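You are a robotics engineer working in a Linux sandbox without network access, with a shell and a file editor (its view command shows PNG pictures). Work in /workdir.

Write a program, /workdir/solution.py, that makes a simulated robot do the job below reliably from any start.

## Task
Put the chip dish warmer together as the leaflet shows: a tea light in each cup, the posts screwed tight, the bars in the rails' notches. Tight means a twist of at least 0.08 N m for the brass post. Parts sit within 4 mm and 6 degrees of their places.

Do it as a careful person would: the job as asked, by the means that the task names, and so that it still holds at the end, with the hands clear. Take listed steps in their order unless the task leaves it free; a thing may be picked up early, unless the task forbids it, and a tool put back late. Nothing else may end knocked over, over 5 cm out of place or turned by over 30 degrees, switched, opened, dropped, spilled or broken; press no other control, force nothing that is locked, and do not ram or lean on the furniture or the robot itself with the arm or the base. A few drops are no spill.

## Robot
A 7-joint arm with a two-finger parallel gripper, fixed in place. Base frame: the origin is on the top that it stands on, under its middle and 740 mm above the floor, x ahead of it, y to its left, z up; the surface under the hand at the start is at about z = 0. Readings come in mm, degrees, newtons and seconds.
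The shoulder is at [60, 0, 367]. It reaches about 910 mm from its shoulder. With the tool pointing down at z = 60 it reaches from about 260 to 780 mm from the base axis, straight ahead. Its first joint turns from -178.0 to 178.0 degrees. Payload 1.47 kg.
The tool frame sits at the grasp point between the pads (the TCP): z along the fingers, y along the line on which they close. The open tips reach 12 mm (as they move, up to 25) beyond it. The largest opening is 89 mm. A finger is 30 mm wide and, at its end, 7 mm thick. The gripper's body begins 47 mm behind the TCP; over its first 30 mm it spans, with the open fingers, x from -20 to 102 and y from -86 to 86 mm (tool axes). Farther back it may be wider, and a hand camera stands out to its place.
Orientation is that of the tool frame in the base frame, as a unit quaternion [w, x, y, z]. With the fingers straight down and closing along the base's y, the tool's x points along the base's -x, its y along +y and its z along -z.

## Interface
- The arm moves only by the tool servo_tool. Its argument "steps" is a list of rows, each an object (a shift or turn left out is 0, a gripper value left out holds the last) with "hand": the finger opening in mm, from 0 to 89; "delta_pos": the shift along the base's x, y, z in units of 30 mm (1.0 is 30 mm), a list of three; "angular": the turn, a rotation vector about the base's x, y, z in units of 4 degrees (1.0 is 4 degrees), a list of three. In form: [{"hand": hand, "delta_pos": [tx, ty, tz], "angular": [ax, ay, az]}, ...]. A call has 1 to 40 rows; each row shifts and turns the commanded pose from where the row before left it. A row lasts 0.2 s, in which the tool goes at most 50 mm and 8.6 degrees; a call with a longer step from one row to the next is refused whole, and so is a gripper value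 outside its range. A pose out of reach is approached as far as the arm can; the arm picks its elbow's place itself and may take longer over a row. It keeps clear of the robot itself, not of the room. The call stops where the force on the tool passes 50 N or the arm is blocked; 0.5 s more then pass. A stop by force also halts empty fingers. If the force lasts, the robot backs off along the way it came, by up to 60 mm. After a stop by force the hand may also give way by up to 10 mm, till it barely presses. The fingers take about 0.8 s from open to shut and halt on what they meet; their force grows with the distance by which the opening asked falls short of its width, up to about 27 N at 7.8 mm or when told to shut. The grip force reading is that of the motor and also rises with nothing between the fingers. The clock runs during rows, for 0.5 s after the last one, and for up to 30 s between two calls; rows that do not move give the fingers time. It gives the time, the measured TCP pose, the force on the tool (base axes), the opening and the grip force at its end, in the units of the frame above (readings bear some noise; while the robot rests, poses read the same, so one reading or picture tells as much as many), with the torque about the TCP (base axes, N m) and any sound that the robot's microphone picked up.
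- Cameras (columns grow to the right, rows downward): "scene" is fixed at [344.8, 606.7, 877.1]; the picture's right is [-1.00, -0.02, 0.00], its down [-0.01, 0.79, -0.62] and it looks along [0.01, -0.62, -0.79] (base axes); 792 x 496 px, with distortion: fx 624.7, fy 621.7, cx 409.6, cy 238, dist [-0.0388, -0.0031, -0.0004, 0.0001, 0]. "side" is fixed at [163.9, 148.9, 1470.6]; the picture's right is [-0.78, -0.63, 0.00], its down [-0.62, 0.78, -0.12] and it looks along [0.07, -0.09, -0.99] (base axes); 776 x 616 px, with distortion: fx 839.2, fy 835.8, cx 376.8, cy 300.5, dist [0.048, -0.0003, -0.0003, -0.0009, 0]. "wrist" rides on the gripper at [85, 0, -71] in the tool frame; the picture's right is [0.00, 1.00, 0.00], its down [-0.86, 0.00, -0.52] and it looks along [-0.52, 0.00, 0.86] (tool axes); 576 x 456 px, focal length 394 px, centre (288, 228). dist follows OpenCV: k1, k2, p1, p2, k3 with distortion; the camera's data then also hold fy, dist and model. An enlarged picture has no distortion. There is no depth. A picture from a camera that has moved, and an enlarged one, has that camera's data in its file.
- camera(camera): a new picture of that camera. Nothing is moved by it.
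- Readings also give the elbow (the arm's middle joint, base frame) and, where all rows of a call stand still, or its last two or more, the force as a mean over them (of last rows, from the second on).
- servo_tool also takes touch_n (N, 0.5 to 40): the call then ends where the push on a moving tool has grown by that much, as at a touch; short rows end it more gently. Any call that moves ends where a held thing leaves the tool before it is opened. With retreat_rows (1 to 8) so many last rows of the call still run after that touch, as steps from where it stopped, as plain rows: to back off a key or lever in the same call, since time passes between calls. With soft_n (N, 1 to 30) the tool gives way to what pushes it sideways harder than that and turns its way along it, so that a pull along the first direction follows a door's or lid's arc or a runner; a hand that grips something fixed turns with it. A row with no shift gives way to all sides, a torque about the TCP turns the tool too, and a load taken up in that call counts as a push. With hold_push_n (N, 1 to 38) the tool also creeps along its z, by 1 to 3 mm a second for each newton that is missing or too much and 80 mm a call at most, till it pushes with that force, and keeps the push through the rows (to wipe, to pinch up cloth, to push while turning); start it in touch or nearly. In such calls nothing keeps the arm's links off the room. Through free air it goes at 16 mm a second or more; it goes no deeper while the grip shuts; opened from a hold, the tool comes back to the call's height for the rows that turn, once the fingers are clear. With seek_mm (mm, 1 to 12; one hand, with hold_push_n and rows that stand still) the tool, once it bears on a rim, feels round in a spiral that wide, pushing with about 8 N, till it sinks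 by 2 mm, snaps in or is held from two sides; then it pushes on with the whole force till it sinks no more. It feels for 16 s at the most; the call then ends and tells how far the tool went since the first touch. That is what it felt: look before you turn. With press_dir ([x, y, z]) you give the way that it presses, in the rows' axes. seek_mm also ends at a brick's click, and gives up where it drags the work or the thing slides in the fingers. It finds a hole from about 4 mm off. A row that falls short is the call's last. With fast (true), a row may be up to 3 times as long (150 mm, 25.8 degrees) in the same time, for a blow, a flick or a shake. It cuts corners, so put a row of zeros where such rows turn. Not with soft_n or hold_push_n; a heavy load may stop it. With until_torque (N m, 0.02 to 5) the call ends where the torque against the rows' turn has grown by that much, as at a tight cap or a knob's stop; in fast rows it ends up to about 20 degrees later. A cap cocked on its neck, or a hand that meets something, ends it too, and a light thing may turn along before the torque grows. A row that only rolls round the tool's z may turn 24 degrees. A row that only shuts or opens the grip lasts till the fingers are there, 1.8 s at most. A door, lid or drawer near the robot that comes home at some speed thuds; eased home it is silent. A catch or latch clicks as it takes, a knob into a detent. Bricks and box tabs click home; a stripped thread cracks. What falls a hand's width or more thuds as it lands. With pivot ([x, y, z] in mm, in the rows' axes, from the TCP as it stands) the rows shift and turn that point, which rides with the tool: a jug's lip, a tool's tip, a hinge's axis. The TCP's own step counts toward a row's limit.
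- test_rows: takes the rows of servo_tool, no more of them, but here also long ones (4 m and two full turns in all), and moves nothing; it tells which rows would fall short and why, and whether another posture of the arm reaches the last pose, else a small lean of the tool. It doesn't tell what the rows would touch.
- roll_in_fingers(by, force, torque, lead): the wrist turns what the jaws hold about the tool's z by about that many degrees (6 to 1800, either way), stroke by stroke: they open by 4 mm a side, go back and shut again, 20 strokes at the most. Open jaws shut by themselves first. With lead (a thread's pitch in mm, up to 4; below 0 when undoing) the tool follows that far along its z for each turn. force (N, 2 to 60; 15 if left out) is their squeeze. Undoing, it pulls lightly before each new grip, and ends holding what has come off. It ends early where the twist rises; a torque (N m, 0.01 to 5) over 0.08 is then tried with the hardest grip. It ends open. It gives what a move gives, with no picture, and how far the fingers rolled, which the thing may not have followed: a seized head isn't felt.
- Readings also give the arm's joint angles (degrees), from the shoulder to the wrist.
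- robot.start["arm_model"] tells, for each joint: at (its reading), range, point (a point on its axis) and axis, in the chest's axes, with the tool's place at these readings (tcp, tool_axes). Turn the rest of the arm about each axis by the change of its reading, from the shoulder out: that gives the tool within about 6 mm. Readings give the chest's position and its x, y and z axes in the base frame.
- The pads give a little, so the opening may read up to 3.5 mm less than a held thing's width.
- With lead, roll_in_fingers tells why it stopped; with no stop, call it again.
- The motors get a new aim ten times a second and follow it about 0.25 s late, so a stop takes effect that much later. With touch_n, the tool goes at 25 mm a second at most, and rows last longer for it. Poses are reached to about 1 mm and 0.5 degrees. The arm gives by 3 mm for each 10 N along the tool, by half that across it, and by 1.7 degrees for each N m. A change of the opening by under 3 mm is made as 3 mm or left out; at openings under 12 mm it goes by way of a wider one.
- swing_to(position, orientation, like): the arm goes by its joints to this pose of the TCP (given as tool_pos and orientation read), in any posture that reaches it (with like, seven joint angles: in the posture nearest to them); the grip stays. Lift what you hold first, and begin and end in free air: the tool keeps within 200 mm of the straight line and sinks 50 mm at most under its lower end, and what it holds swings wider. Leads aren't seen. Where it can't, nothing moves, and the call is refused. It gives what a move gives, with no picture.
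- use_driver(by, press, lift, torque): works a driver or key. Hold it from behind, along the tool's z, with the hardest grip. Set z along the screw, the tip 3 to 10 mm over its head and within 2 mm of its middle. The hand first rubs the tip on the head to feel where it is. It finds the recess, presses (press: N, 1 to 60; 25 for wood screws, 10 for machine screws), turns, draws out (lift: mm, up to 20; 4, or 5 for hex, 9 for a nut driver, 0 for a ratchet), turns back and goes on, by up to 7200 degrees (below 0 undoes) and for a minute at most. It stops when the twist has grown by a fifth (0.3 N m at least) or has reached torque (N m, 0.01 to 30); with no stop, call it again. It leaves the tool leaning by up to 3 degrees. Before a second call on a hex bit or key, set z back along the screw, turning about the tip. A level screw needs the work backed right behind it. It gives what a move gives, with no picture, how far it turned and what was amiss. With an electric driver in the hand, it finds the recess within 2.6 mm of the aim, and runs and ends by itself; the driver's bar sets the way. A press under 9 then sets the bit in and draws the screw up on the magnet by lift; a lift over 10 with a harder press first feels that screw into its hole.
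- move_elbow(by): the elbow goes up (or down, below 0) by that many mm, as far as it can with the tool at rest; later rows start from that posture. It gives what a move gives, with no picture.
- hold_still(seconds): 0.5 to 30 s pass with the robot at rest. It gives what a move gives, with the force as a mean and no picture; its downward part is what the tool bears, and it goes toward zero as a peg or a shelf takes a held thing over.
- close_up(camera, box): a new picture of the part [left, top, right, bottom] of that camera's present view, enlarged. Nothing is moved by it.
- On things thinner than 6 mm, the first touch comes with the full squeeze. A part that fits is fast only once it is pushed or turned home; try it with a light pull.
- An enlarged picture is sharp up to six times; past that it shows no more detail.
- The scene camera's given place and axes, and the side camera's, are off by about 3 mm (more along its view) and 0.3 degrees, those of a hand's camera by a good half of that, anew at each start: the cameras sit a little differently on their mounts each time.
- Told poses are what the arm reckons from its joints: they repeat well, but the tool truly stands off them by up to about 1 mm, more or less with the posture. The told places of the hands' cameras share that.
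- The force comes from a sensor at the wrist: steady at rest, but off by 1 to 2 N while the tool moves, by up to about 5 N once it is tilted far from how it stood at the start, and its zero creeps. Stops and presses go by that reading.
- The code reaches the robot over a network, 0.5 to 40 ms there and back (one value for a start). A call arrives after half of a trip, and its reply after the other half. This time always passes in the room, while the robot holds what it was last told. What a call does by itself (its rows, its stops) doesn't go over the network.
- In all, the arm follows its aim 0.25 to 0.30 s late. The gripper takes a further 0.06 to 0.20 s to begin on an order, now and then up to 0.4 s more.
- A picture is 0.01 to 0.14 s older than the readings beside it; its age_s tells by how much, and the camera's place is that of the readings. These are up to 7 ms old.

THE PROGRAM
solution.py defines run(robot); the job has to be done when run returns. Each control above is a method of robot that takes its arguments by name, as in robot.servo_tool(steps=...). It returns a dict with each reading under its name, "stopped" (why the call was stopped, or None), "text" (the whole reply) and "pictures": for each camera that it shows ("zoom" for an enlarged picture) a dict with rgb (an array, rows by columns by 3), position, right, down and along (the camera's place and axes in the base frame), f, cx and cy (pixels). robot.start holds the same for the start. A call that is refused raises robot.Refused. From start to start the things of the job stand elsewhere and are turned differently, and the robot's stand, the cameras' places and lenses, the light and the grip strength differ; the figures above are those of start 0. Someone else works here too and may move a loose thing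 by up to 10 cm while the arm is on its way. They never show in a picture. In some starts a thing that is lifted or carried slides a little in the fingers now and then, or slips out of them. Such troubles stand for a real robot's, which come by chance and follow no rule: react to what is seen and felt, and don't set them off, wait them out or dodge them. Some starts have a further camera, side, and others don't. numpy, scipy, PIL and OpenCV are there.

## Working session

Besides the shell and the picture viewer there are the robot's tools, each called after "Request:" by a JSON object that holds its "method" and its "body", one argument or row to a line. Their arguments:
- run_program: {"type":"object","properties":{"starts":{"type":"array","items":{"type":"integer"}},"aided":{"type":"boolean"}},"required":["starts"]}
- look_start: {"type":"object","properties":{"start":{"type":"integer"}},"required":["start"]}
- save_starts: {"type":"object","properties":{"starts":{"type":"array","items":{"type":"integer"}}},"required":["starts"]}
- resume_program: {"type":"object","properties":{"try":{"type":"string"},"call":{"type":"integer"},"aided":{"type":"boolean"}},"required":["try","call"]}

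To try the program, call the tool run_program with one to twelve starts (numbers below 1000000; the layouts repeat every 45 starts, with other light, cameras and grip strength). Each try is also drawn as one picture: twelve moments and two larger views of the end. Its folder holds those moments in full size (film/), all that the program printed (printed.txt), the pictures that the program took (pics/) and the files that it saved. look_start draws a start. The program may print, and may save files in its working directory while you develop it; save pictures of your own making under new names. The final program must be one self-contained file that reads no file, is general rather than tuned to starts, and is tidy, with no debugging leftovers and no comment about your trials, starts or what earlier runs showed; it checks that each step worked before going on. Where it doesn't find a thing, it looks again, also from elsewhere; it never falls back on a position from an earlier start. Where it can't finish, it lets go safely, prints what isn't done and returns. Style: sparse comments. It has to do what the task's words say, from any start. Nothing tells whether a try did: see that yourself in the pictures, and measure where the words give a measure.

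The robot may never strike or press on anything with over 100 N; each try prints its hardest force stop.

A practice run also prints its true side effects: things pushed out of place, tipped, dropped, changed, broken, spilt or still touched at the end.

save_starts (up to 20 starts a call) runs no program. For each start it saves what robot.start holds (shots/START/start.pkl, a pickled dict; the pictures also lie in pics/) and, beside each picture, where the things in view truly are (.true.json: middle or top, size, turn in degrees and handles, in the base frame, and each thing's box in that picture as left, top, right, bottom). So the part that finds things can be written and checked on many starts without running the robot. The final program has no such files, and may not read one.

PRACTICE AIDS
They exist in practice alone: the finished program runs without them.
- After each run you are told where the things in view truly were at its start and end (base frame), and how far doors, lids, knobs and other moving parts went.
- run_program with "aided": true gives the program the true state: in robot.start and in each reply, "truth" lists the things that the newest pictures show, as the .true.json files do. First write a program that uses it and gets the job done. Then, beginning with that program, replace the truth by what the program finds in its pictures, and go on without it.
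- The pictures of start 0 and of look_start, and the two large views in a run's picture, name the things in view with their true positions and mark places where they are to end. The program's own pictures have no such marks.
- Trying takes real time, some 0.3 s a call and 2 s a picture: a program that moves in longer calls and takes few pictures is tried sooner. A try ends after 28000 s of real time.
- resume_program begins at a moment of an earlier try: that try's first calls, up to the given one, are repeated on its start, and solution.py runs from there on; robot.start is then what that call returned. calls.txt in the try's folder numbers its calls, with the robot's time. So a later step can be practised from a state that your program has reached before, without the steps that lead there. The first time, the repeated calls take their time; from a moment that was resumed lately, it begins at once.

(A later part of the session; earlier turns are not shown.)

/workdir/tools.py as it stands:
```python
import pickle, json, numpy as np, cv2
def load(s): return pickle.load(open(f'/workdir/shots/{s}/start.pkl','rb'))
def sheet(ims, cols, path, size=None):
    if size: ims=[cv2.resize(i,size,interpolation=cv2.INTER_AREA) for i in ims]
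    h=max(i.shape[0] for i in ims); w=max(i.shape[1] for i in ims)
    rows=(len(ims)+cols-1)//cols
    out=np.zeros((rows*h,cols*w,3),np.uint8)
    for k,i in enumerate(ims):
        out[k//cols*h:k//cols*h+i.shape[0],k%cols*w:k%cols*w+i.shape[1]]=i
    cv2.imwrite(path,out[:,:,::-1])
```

View /workdir/v/scene1.png

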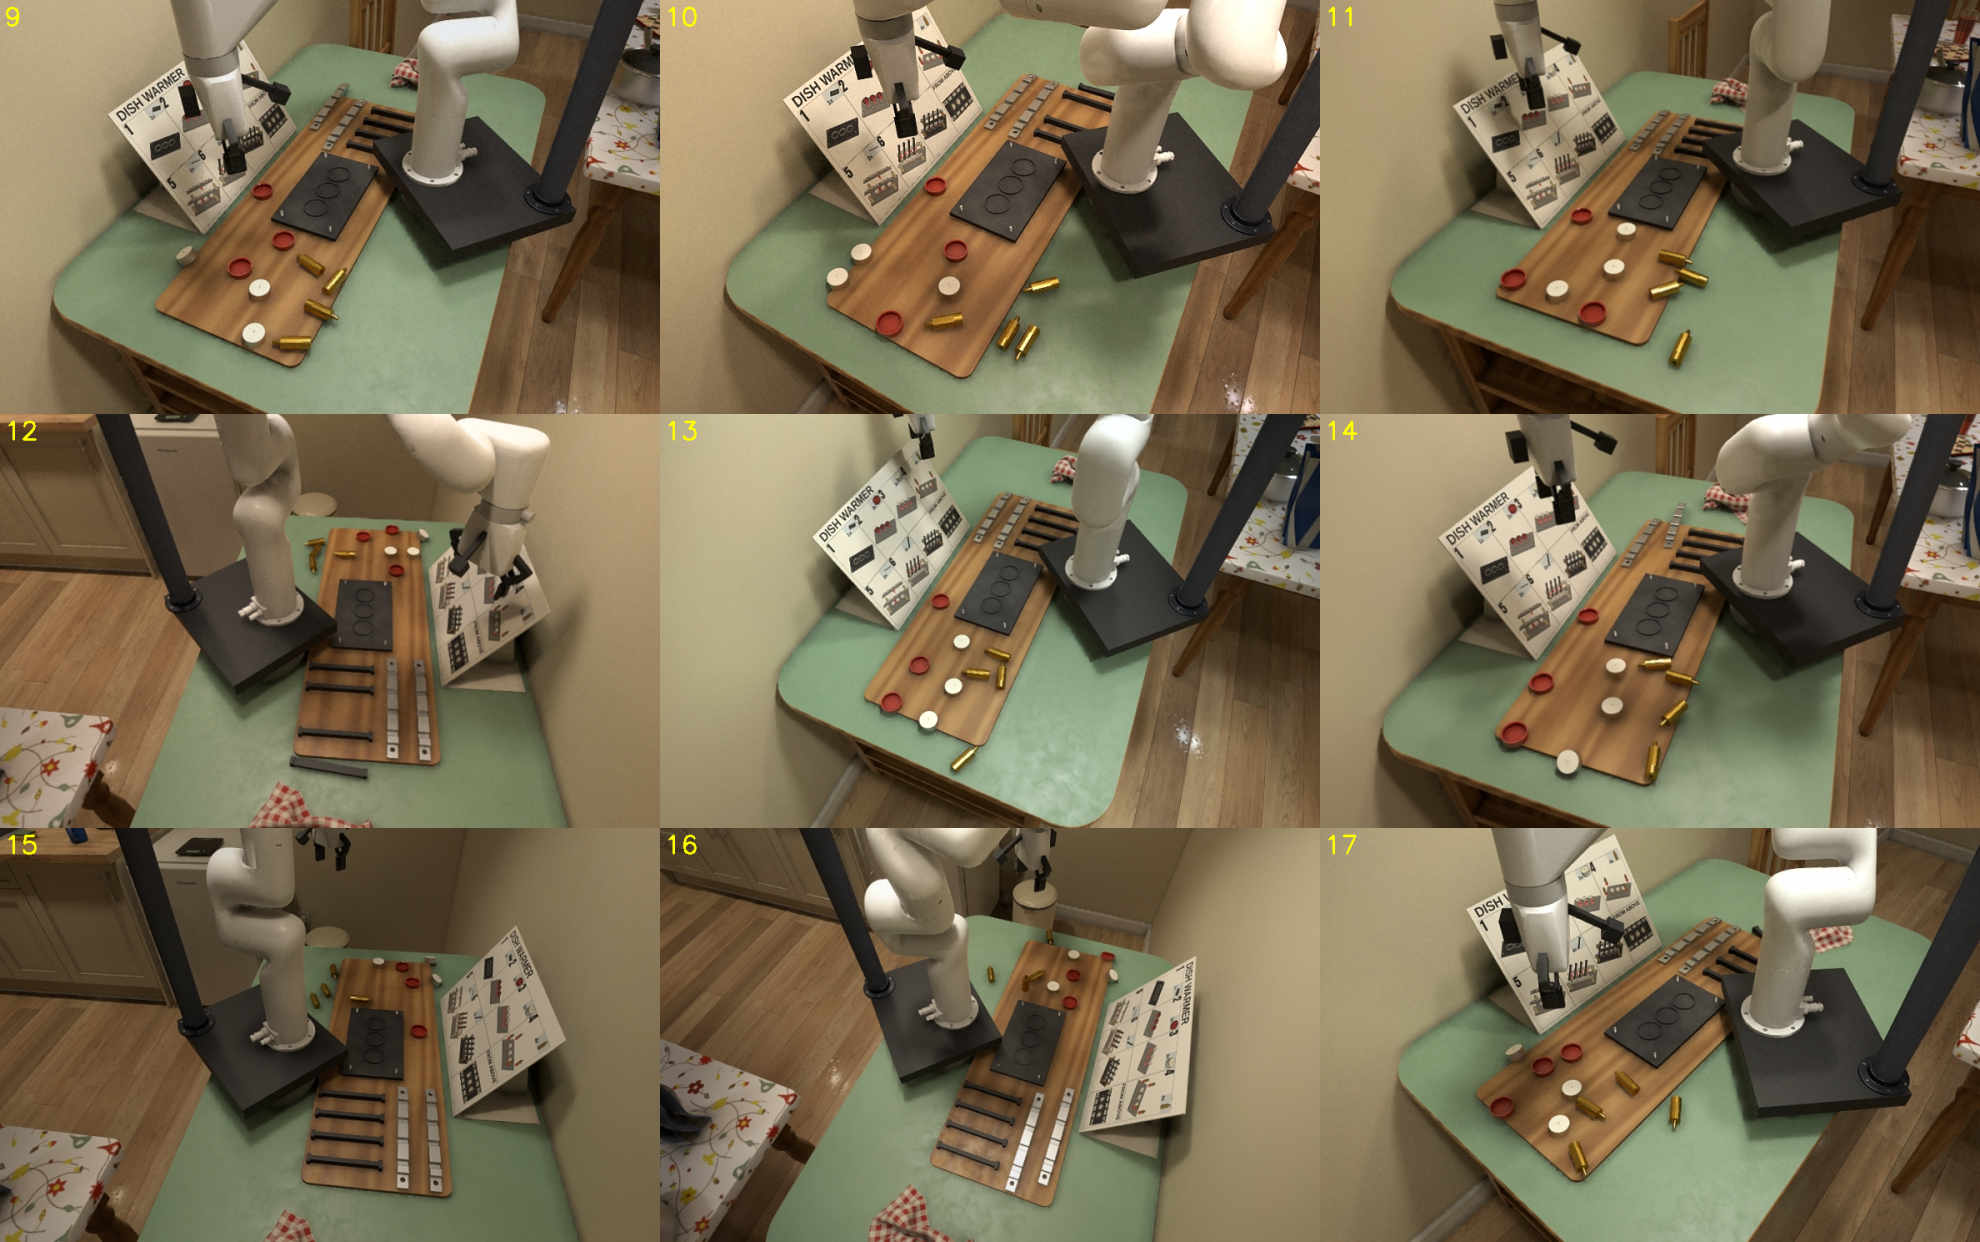

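```bash
cd /workdir; ls runs/005_start0 runs/005_start0/pics; cat runs/005_start0/calls.txt; python3 -c "
from tools import *
import glob
ims=[cv2.imread(f)[:,:,::-1] for f in sorted(glob.glob('runs/005_start0/pics/*zoom*.png'))]
sheet(ims,2,'v/a.png')"
```

```text
runs/005_start0:
calls.txt
film
film.png
pics
printed.txt
solution.py

runs/005_start0/pics:
000_scene.json
000_scene.png
000_side.json
000_side.png
000_wrist.json
000_wrist.png
001_zoom.json
001_zoom.png
002_zoom.json
002_zoom.png
003_zoom.json
003_zoom.png
004_zoom.json
004_zoom.png
1 0.0 s close_up
2 0.1 s close_up
3 0.1 s close_up
4 0.1 s close_up
```

View /workdir/v/a.png

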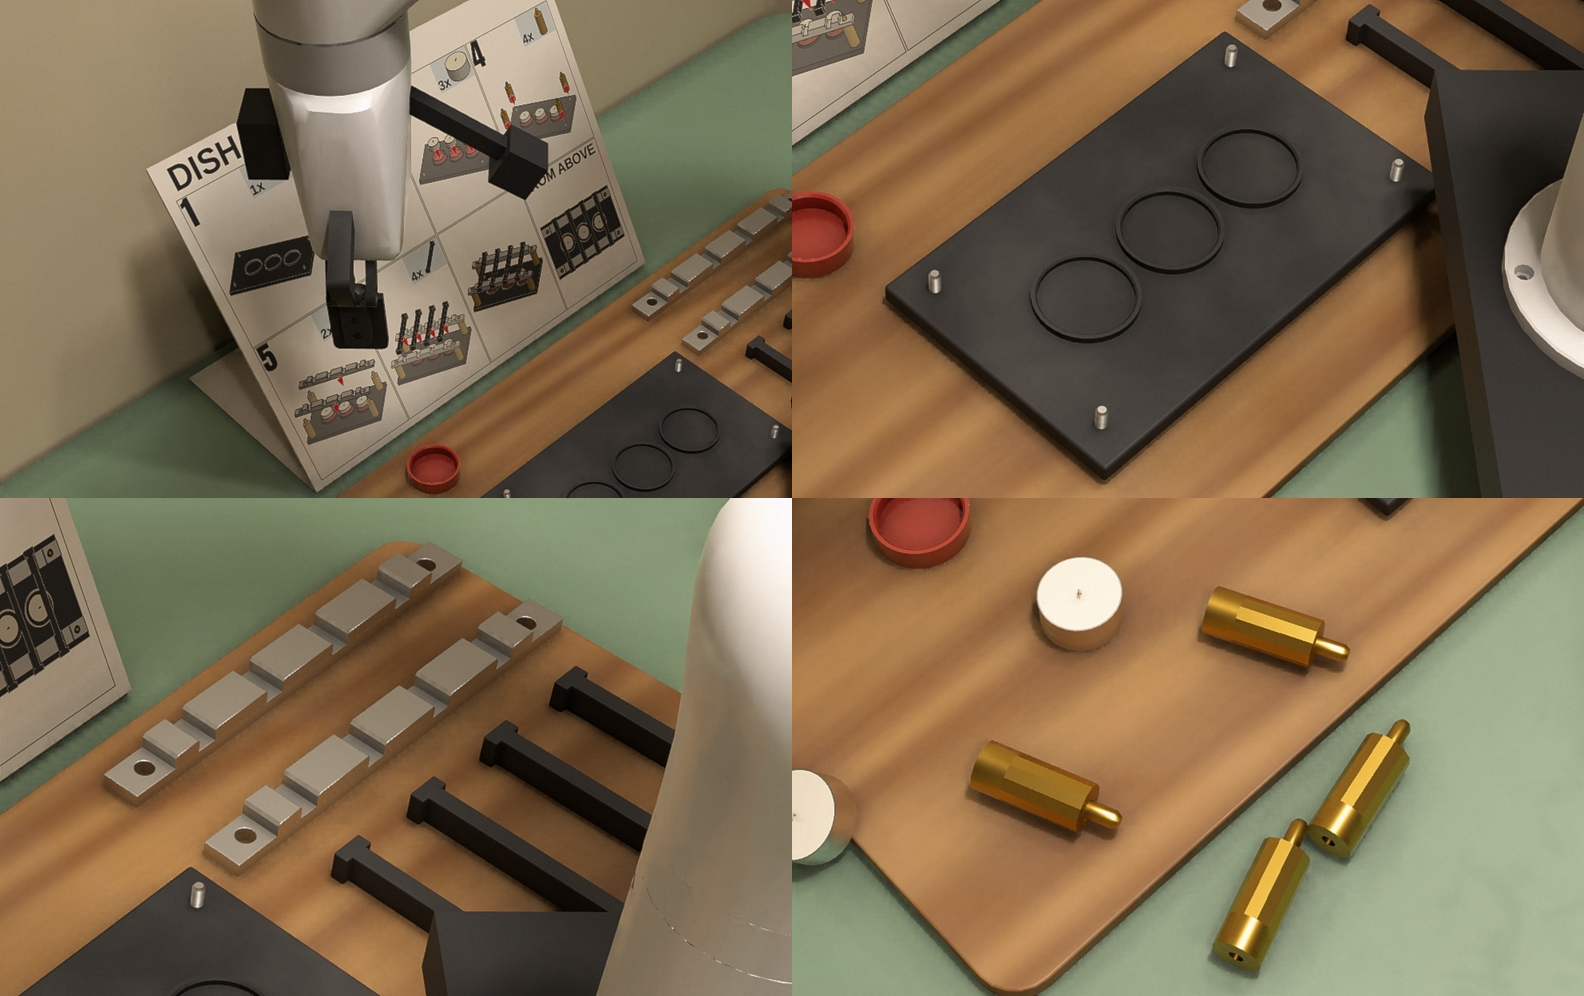

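View /workdir/runs/005_start0/film.png

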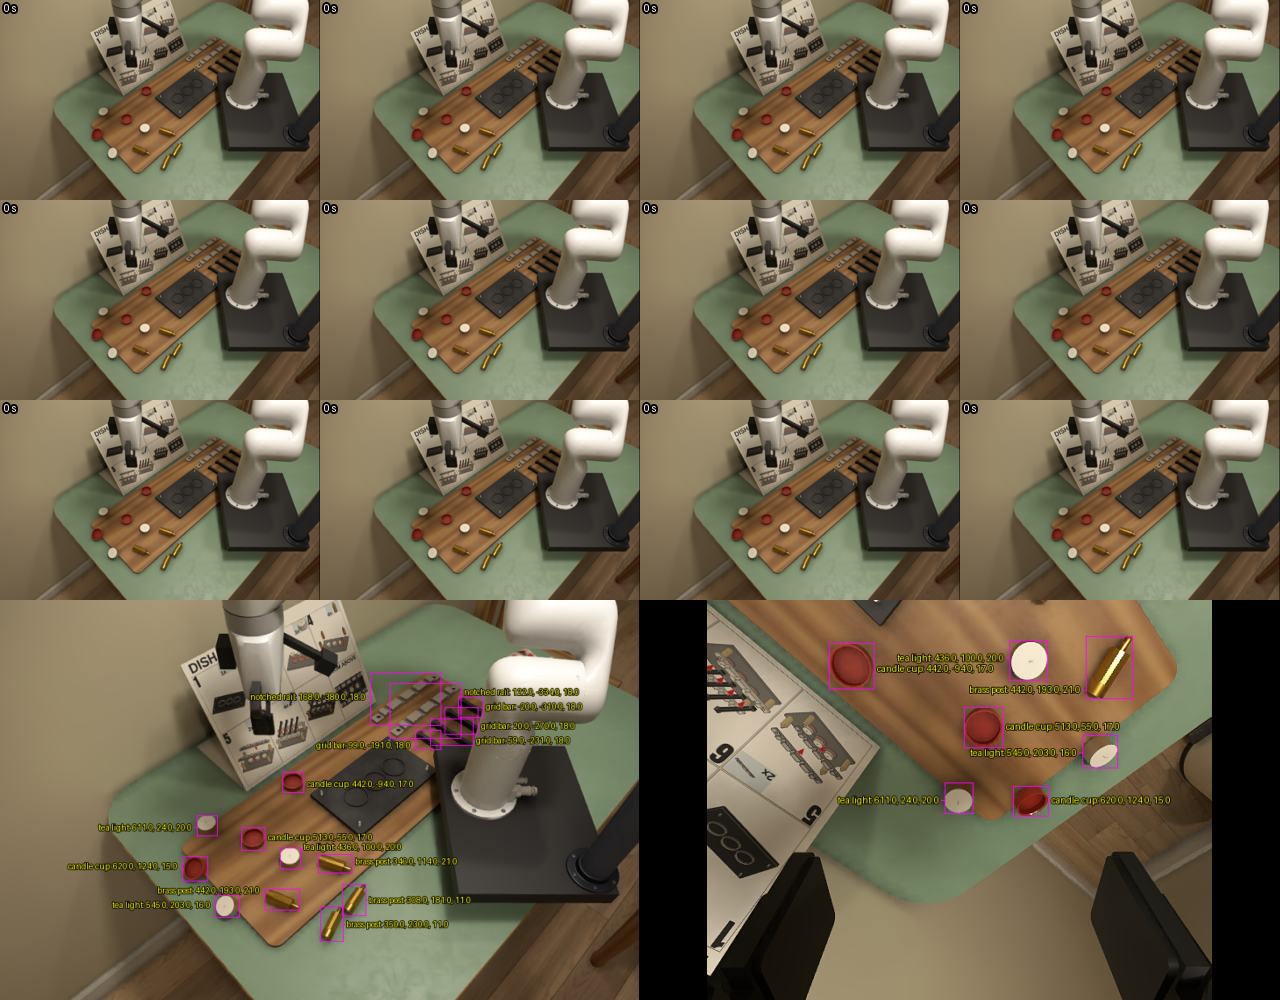

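```bash
cd /workdir; cat > solution.py <<'E'
import numpy as np
def run(robot):
    r=robot.close_up(camera='scene',box=[150,40,390,290])
    r=robot.close_up(camera='scene',box=[150,60,290,200])
    r=robot.close_up(camera='scene',box=[240,40,380,180])
    r=robot.close_up(camera='scene',box=[200,150,340,290])
    r=robot.close_up(camera='scene',box=[270,100,390,220])
E
python3 -c "
from tools import *
ims=[]
for s in range(18,45):
    d=load(s); im=d['pictures']['scene']['rgb'].copy(); cv2.putText(im,str(s),(5,30),0,1,(255,255,0),2); ims.append(im)
sheet(ims[:15],3,'v/a.png',(600,376));sheet(ims[15:],3,'v/b.png',(600,376))"
```

```text
(no output)
```

Request:
{"method": "run_program", "body": {
  "starts": [13]
}}

```text
start 13: the program ran to its end; ended at 0 s after 5 calls; force stops 0; side effects: none; picture: runs/006_start13/film.png
truly, at the start (base frame, mm): candle cup middle [602.0, 115.0, 17.0], turned 63.0 degrees; tea light middle [539.0, 188.0, 20.0], turned -125.0 degrees; candle cup middle [520.0, 47.0, 17.0], turned -107.0 degrees; tea light middle [465.0, 133.0, 20.0], turned 162.0 degrees; candle cup middle [419.0, -116.0, 17.0], turned 59.0 degrees; tea light middle [410.0, 28.0, 20.0], turned -135.0 degrees; notched rail middle [168.0, -380.0, 18.0], turned -135.0 degrees; notched rail middle [122.0, -334.0, 18.0], turned -135.0 degrees; grid bar middle [99.0, -191.0, 18.0], turned -135.0 degrees; grid bar middle [59.0, -231.0, 18.0], turned -135.0 degrees; grid bar middle [20.0, -270.0, 18.0], turned -135.0 degrees; grid bar middle [-20.0, -310.0, 18.0], turned -135.0 degrees; brass post middle [492.0, 287.0, 11.0], turned 23.0 degrees; brass post middle [344.0, 87.0, 21.0], turned -172.0 degrees; brass post middle [356.0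, 144.0, 21.0], turned -60.0 degrees; brass post middle [409.0, 117.0, 21.0], turned -169.0 degrees
truly, at the end (base frame, mm): candle cup middle [602.0, 115.0, 17.0], turned 63.0 degrees; tea light middle [539.0, 188.0, 20.0], turned -125.0 degrees; candle cup middle [520.0, 47.0, 17.0], turned -107.0 degrees; tea light middle [465.0, 133.0, 20.0], turned 162.0 degrees; candle cup middle [419.0, -116.0, 17.0], turned 59.0 degrees; tea light middle [410.0, 28.0, 20.0], turned -135.0 degrees; notched rail middle [168.0, -380.0, 18.0], turned -135.0 degrees; notched rail middle [122.0, -334.0, 18.0], turned -135.0 degrees; grid bar middle [99.0, -191.0, 18.0], turned -135.0 degrees; grid bar middle [59.0, -231.0, 18.0], turned -135.0 degrees; grid bar middle [20.0, -270.0, 18.0], turned -135.0 degrees; grid bar middle [-20.0, -310.0, 18.0], turned -135.0 degrees; brass post middle [492.0, 287.0, 11.0], turned 23.0 degrees; brass post middle [344.0, 87.0, 21.0], turned -172.0 degrees; brass post middle [356.0, 144.0, 21.0], turned -60.0 degrees; brass post middle [409.0, 117.0, 21.0], turned -169.0 degrees
```

View /workdir/v/a.png

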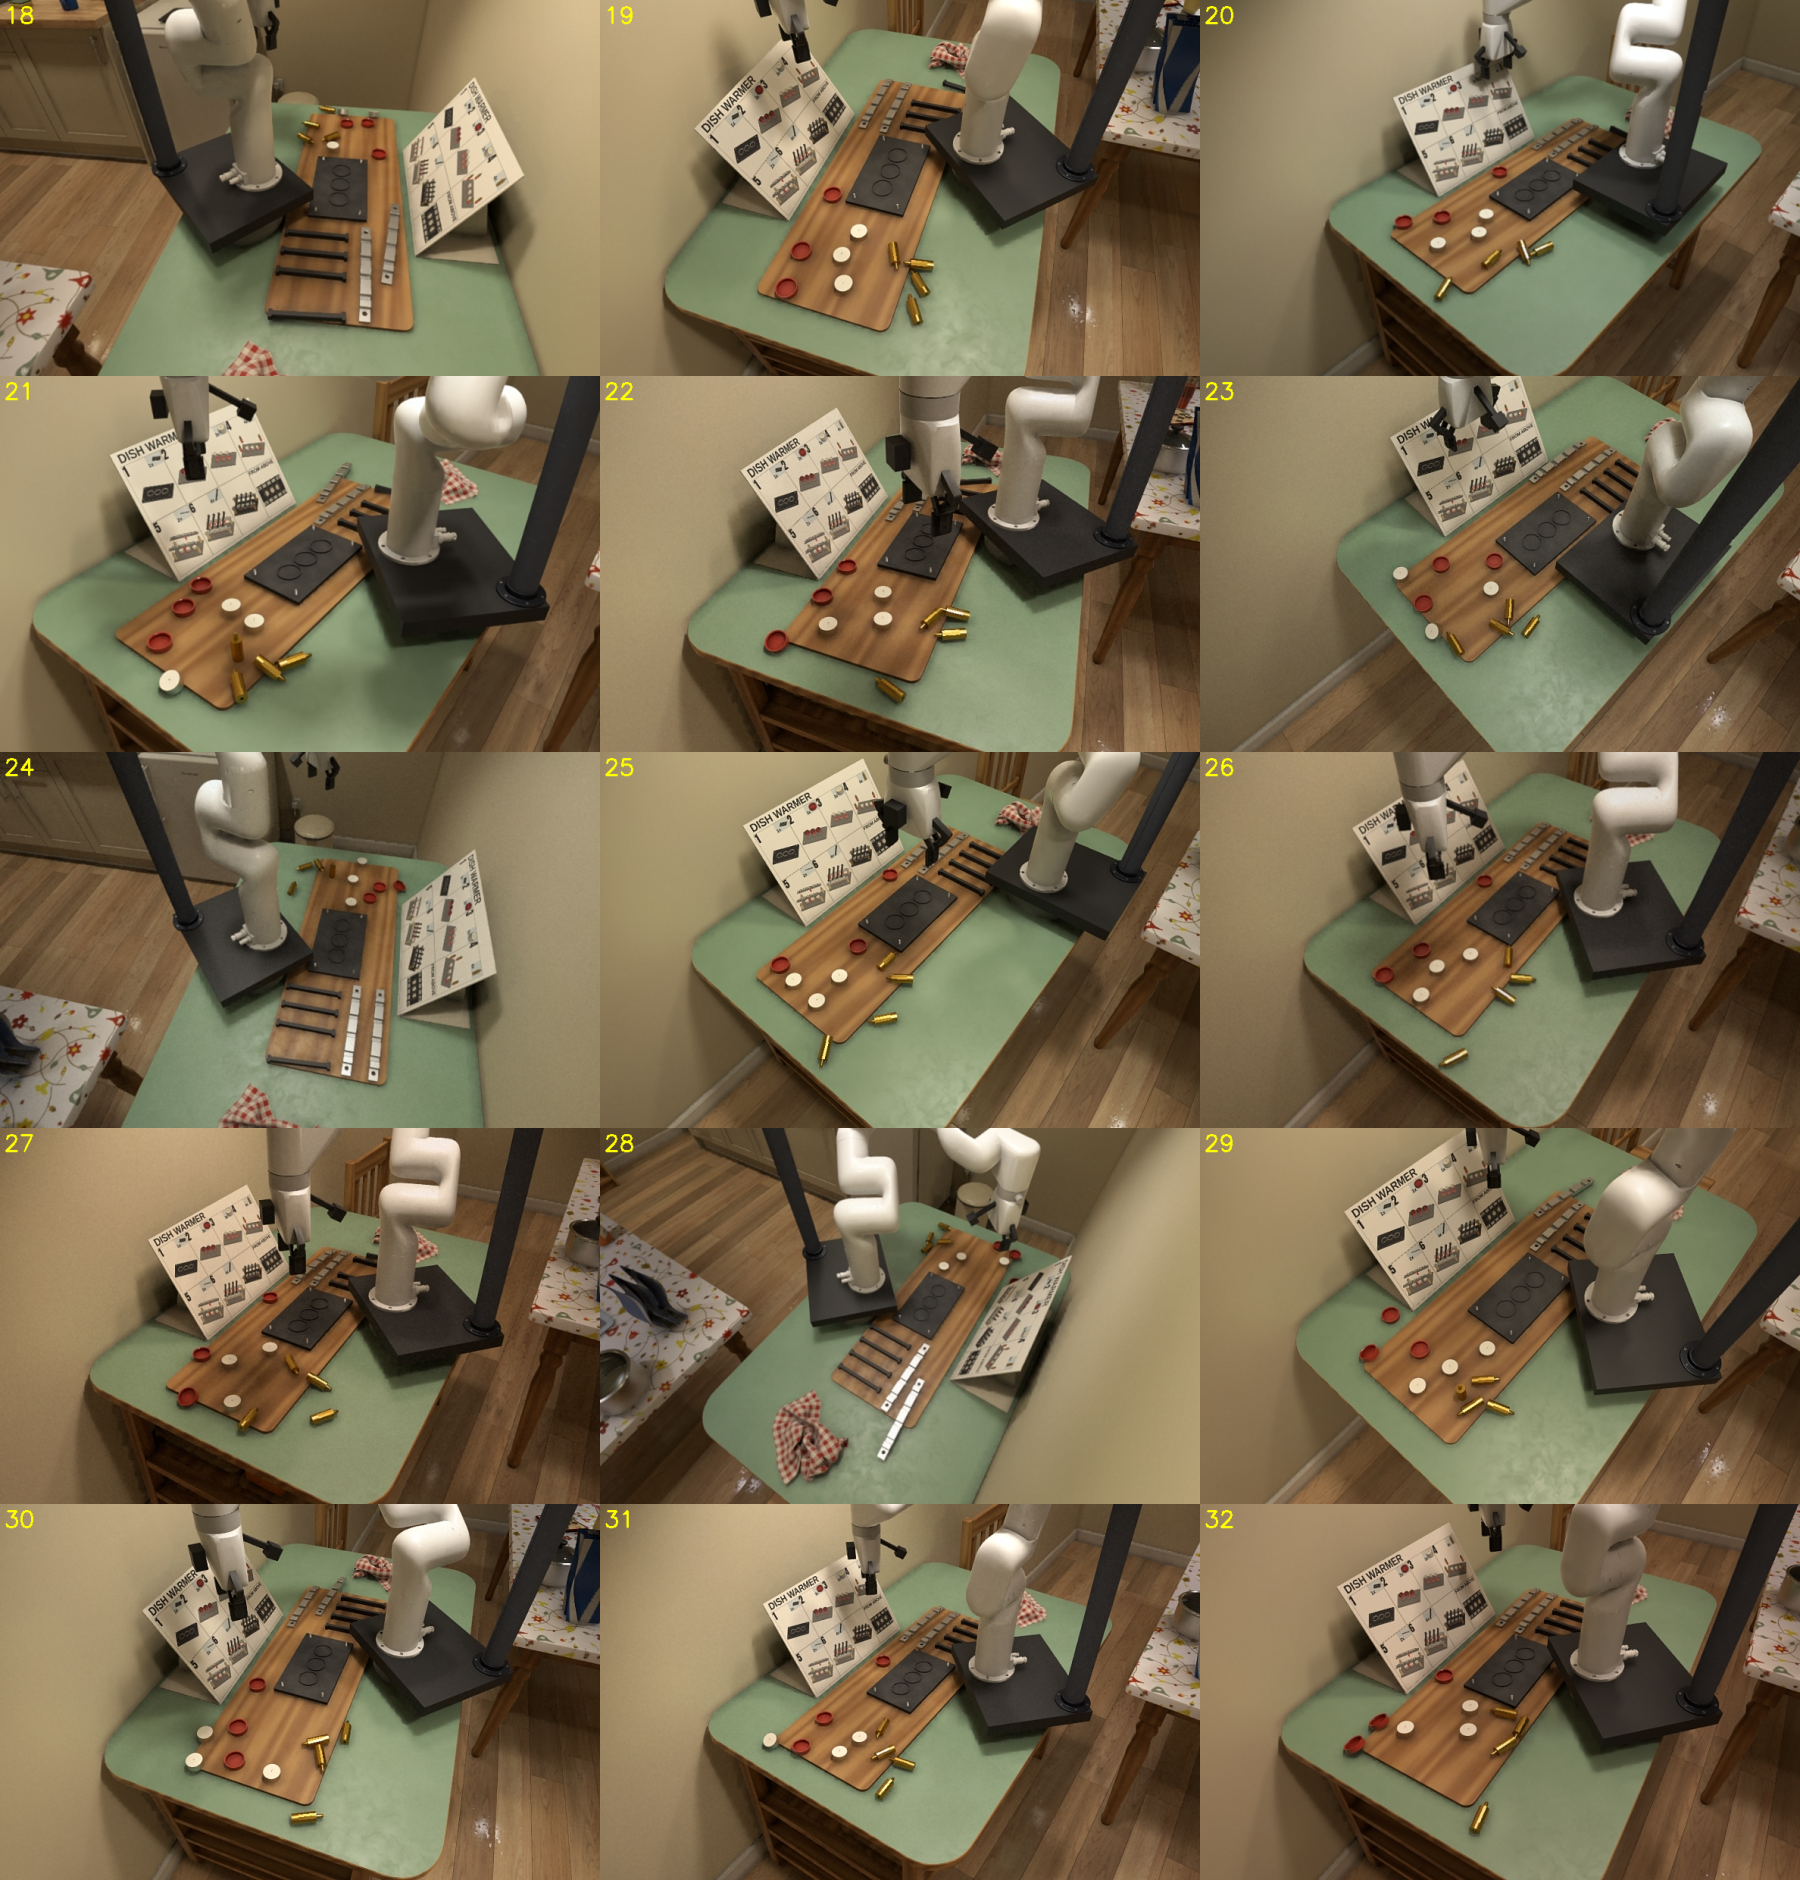

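View /workdir/v/b.png

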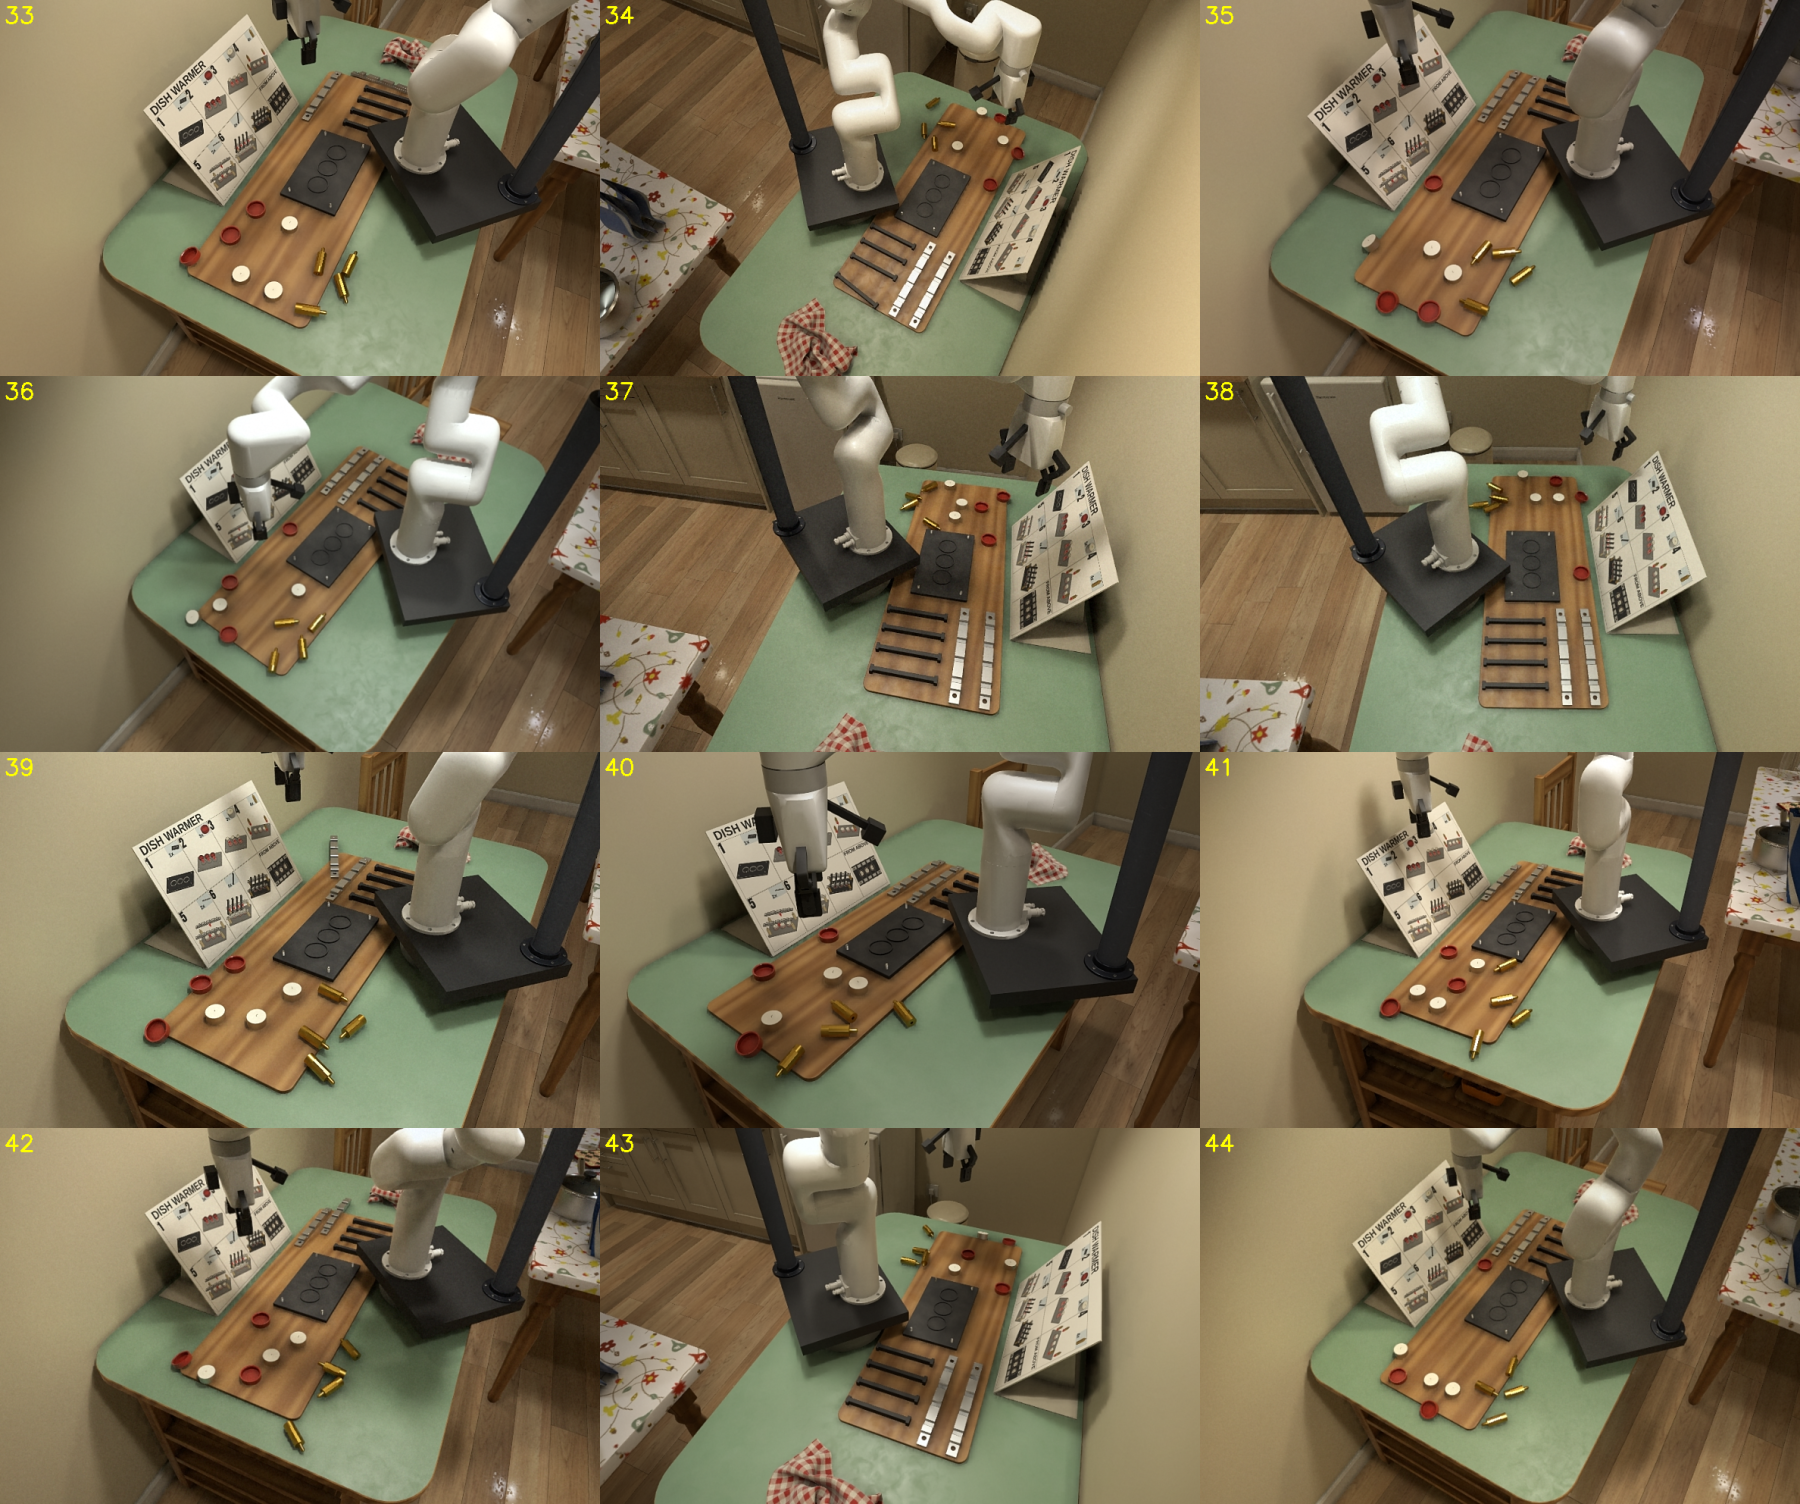

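```bash
cd /workdir; python3 -c "
from tools import *
import glob
ims=[cv2.imread(f)[:,:,::-1] for f in sorted(glob.glob('runs/006_start13/pics/*zoom*.png'))]
print([i.shape for i in ims])
sheet(ims[1:],2,'v/a.png')
for s in range(50):
    T={}
    for c in ('scene','side','wrist'):
        for t in json.load(open(f'shots/{s}/pics/000_{c}.true.json'))['things']:
            T[(t['name'],tuple(t['centre']))]=t
    o=''
    for n,a in (('notched rail','R'),('grid bar','B')):
        o+=a+':'+' '.join('%d,%d,%d/%d%s'%(*t['centre'],t['yaw'],'/t%d'%t['tilt'] if t['tilt'] else '') for t in T.values() if t['name']==n)+' '
    print(s,len(T),o)
"
```

```text
[(498, 792, 3), (498, 792, 3), (498, 792, 3), (498, 792, 3), (498, 792, 3)]
0 16 R:168,-380,18/-135 122,-334,18/-135 B:99,-191,18/-135 59,-231,18/-135 20,-270,18/-135 -20,-310,18/-135 
1 16 R:132,-415,18/-135 87,-370,18/-135 B:64,-226,18/-135 24,-266,18/-135 -15,-305,18/-135 -55,-345,18/-135 
2 16 R:168,-380,18/-135 122,-334,18/-135 B:99,-191,18/-135 59,-231,18/-135 20,-270,18/-135 -20,-310,18/-135 
3 16 R:168,-380,18/-135 122,-334,18/-135 B:99,-191,18/-135 59,-231,18/-135 20,-270,18/-135 -20,-310,18/-135 
4 16 R:95,-437,18/-132 122,-334,18/-135 B:99,-191,18/-135 59,-231,18/-135 20,-270,18/-135 -20,-310,18/-135 
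5 16 R:136,-400,18/51 122,-334,18/-135 B:99,-191,18/-135 59,-231,18/-135 20,-270,18/-135 -66,-363,9/-137/t90 
6 16 R:168,-380,18/-135 122,-334,18/-135 B:99,-191,18/-135 59,-231,18/-135 20,-270,18/-135 -20,-310,18/-135 
7 16 R:168,-380,18/-135 122,-334,18/-135 B:99,-191,18/-135 59,-231,18/-135 20,-270,18/-135 -20,-310,18/-135 
8 16 R:399,-122,18/86 323,-50,18/-90 B:205,35,18/-90 202,-200,9/95/t90 205,-77,18/-90 205,-133,18/-90 
9 16 R:128,-433,18/-132 122,-334,18/-135 B:99,-191,18/-135 59,-231,18/-135 20,-270,18/-135 -20,-310,18/-135 
10 16 R:168,-380,18/-135 122,-334,18/-135 B:99,-191,18/-135 59,-231,18/-135 -79,-342,9/-152/t90 -20,-310,18/-135 
11 16 R:168,-380,18/-135 122,-334,18/-135 B:99,-191,18/-135 59,-231,18/-135 20,-270,18/-135 -20,-310,18/-135 
12 16 R:168,-380,18/-135 122,-334,18/-135 B:99,-191,18/-135 59,-231,18/-135 -73,-353,9/40/t90 -20,-310,18/-135 
13 16 R:168,-380,18/-135 122,-334,18/-135 B:99,-191,18/-135 59,-231,18/-135 20,-270,18/-135 -20,-310,18/-135 
14 16 R:168,-380,18/-135 45,-423,18/53 B:99,-191,18/-135 59,-231,18/-135 20,-270,18/-135 -20,-310,18/-135 
15 16 R:168,-380,18/-135 122,-334,18/-135 B:99,-191,18/-135 59,-231,18/-135 20,-270,18/-135 -20,-310,18/-135 
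16 16 R:161,-390,18/-136 87,-370,18/-135 B:64,-226,18/-135 24,-266,18/-135 -15,-305,18/-135 -55,-345,18/-135 
17 16 R:168,-380,18/-135 122,-334,18/-135 B:99,-191,18/-135 59,-231,18/-135 20,-270,18/-135 -37,-338,18/-159 
18 16 R:231,-312,18/38 122,-334,18/-135 B:99,-191,18/-135 59,-231,18/-135 20,-270,18/-135 -48,-344,18/-131 
19 16 R:168,-380,18/-135 122,-334,18/-135 B:99,-191,18/-135 59,-231,18/-135 20,-270,18/-135 -115,-313,9/-57/t90 
20 16 R:387,-50,18/-90 323,-50,18/-90 B:205,35,18/-90 205,-21,18/-90 205,-77,18/-90 205,-192,15/80/t18 
21 16 R:121,-459,18/-120 122,-334,18/-135 B:99,-191,18/-135 59,-231,18/-135 20,-270,18/-135 -46,-357,17/-118/t18 
22 16 R:209,-317,18/-138 122,-334,18/-135 B:99,-191,18/-135 59,-231,18/-135 20,-270,18/-135 -18,-333,18/74 
23 16 R:410,-106,18/91 323,-150,18/-90 B:205,-65,18/-90 205,-121,18/-90 205,-177,18/-90 205,-233,18/-90 
24 16 R:168,-380,18/-135 122,-334,18/-135 B:99,-191,18/-135 59,-231,18/-135 20,-270,18/-135 -43,-336,18/-131 
25 16 R:60,-387,18/-177 50,-323,18/180 B:135,-205,18/180 79,-205,18/180 23,-205,18/180 -33,-205,18/180 
26 16 R:168,-380,18/-135 122,-334,18/-135 B:99,-191,18/-135 59,-231,18/-135 20,-270,18/-135 -20,-310,18/-135 
27 16 R:169,-358,18/-137 122,-334,18/-135 B:99,-191,18/-135 59,-231,18/-135 -78,-332,15/-122/t17 -20,-310,18/-135 
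28 16 R:82,-453,18/50 122,-334,18/-135 B:99,-191,18/-135 59,-231,18/-135 20,-270,18/-135 -20,-310,18/-135 
29 16 R:83,-453,18/-144 122,-334,18/-135 B:99,-191,18/-135 59,-231,18/-135 20,-270,18/-135 -20,-310,18/-135 
30 16 R:168,-380,18/-135 56,-395,18/42 B:99,-191,18/-135 59,-231,18/-135 20,-270,18/-135 -20,-310,18/-135 
31 16 R:168,-380,18/-135 122,-334,18/-135 B:99,-191,18/-135 59,-231,18/-135 20,-270,18/-135 -20,-310,18/-135 
32 16 R:132,-415,18/-135 87,-370,18/-135 B:64,-226,18/-135 24,-266,18/-135 -15,-305,18/-135 -55,-345,18/-135 
33 16 R:168,-380,18/-135 -44,-364,16/-51/t19 B:99,-191,18/-135 59,-231,18/-135 20,-270,18/-135 -20,-310,18/-135 
34 16 R:168,-380,18/-135 122,-334,18/-135 B:99,-191,18/-135 59,-231,18/-135 20,-270,18/-135 -44,-325,18/36 
35 16 R:168,-380,18/-135 122,-334,18/-135 B:-42,-342,18/-141 59,-231,18/-135 20,-270,18/-135 -20,-310,18/-135 
36 16 R:168,-380,18/-135 122,-334,18/-135 B:99,-191,18/-135 59,-231,18/-135 20,-270,18/-135 -20,-310,18/-135 
37 16 R:132,-415,18/-135 87,-370,18/-135 B:64,-226,18/-135 24,-266,18/-135 -15,-305,18/-135 -55,-345,18/-135 
38 16 R:132,-415,18/-135 87,-370,18/-135 B:64,-226,18/-135 24,-266,18/-135 -15,-305,18/-135 -55,-345,18/-135 
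39 16 R:125,-467,18/72 122,-334,18/-135 B:99,-191,18/-135 59,-231,18/-135 20,-270,18/-135 -20,-310,18/-135 
40 16 R:168,-380,18/-135 122,-334,18/-135 B:99,-191,18/-135 59,-231,18/-135 20,-270,18/-135 -20,-310,18/-135 
41 16 R:210,-363,18/44 122,-334,18/-135 B:99,-191,18/-135 59,-231,18/-135 20,-270,18/-135 -20,-310,18/-135 
42 16 R:168,-380,18/-135 71,-418,18/47 B:99,-191,18/-135 59,-231,18/-135 20,-270,18/-135 -20,-310,18/-135 
43 16 R:168,-380,18/-135 122,-334,18/-135 B:99,-191,18/-135 59,-231,18/-135 20,-270,18/-135 -20,-310,18/-135 
44 16 R:168,-380,18/-135 122,-334,18/-135 B:99,-191,18/-135 59,-231,18/-135 20,-270,18/-135 -20,-310,18/-135 
45 16 R:168,-380,18/-135 122,-334,18/-135 B:99,-191,18/-135 59,-231,18/-135 20,-270,18/-135 -20,-310,18/-135 
46 16 R:132,-415,18/-135 87,-370,18/-135 B:64,-226,18/-135 24,-266,18/-135 -15,-305,18/-135 -55,-345,18/-135 
47 16 R:168,-380,18/-135 122,-334,18/-135 B:99,-191,18/-135 59,-231,18/-135 20,-270,18/-135 -20,-310,18/-135 
48 16 R:168,-380,18/-135 122,-334,18/-135 B:99,-191,18/-135 59,-231,18/-135 20,-270,18/-135 -20,-310,18/-135 
49 16 R:95,-437,18/-132 122,-334,18/-135 B:99,-191,18/-135 59,-231,18/-135 20,-270,18/-135 -20,-310,18/-135 
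```

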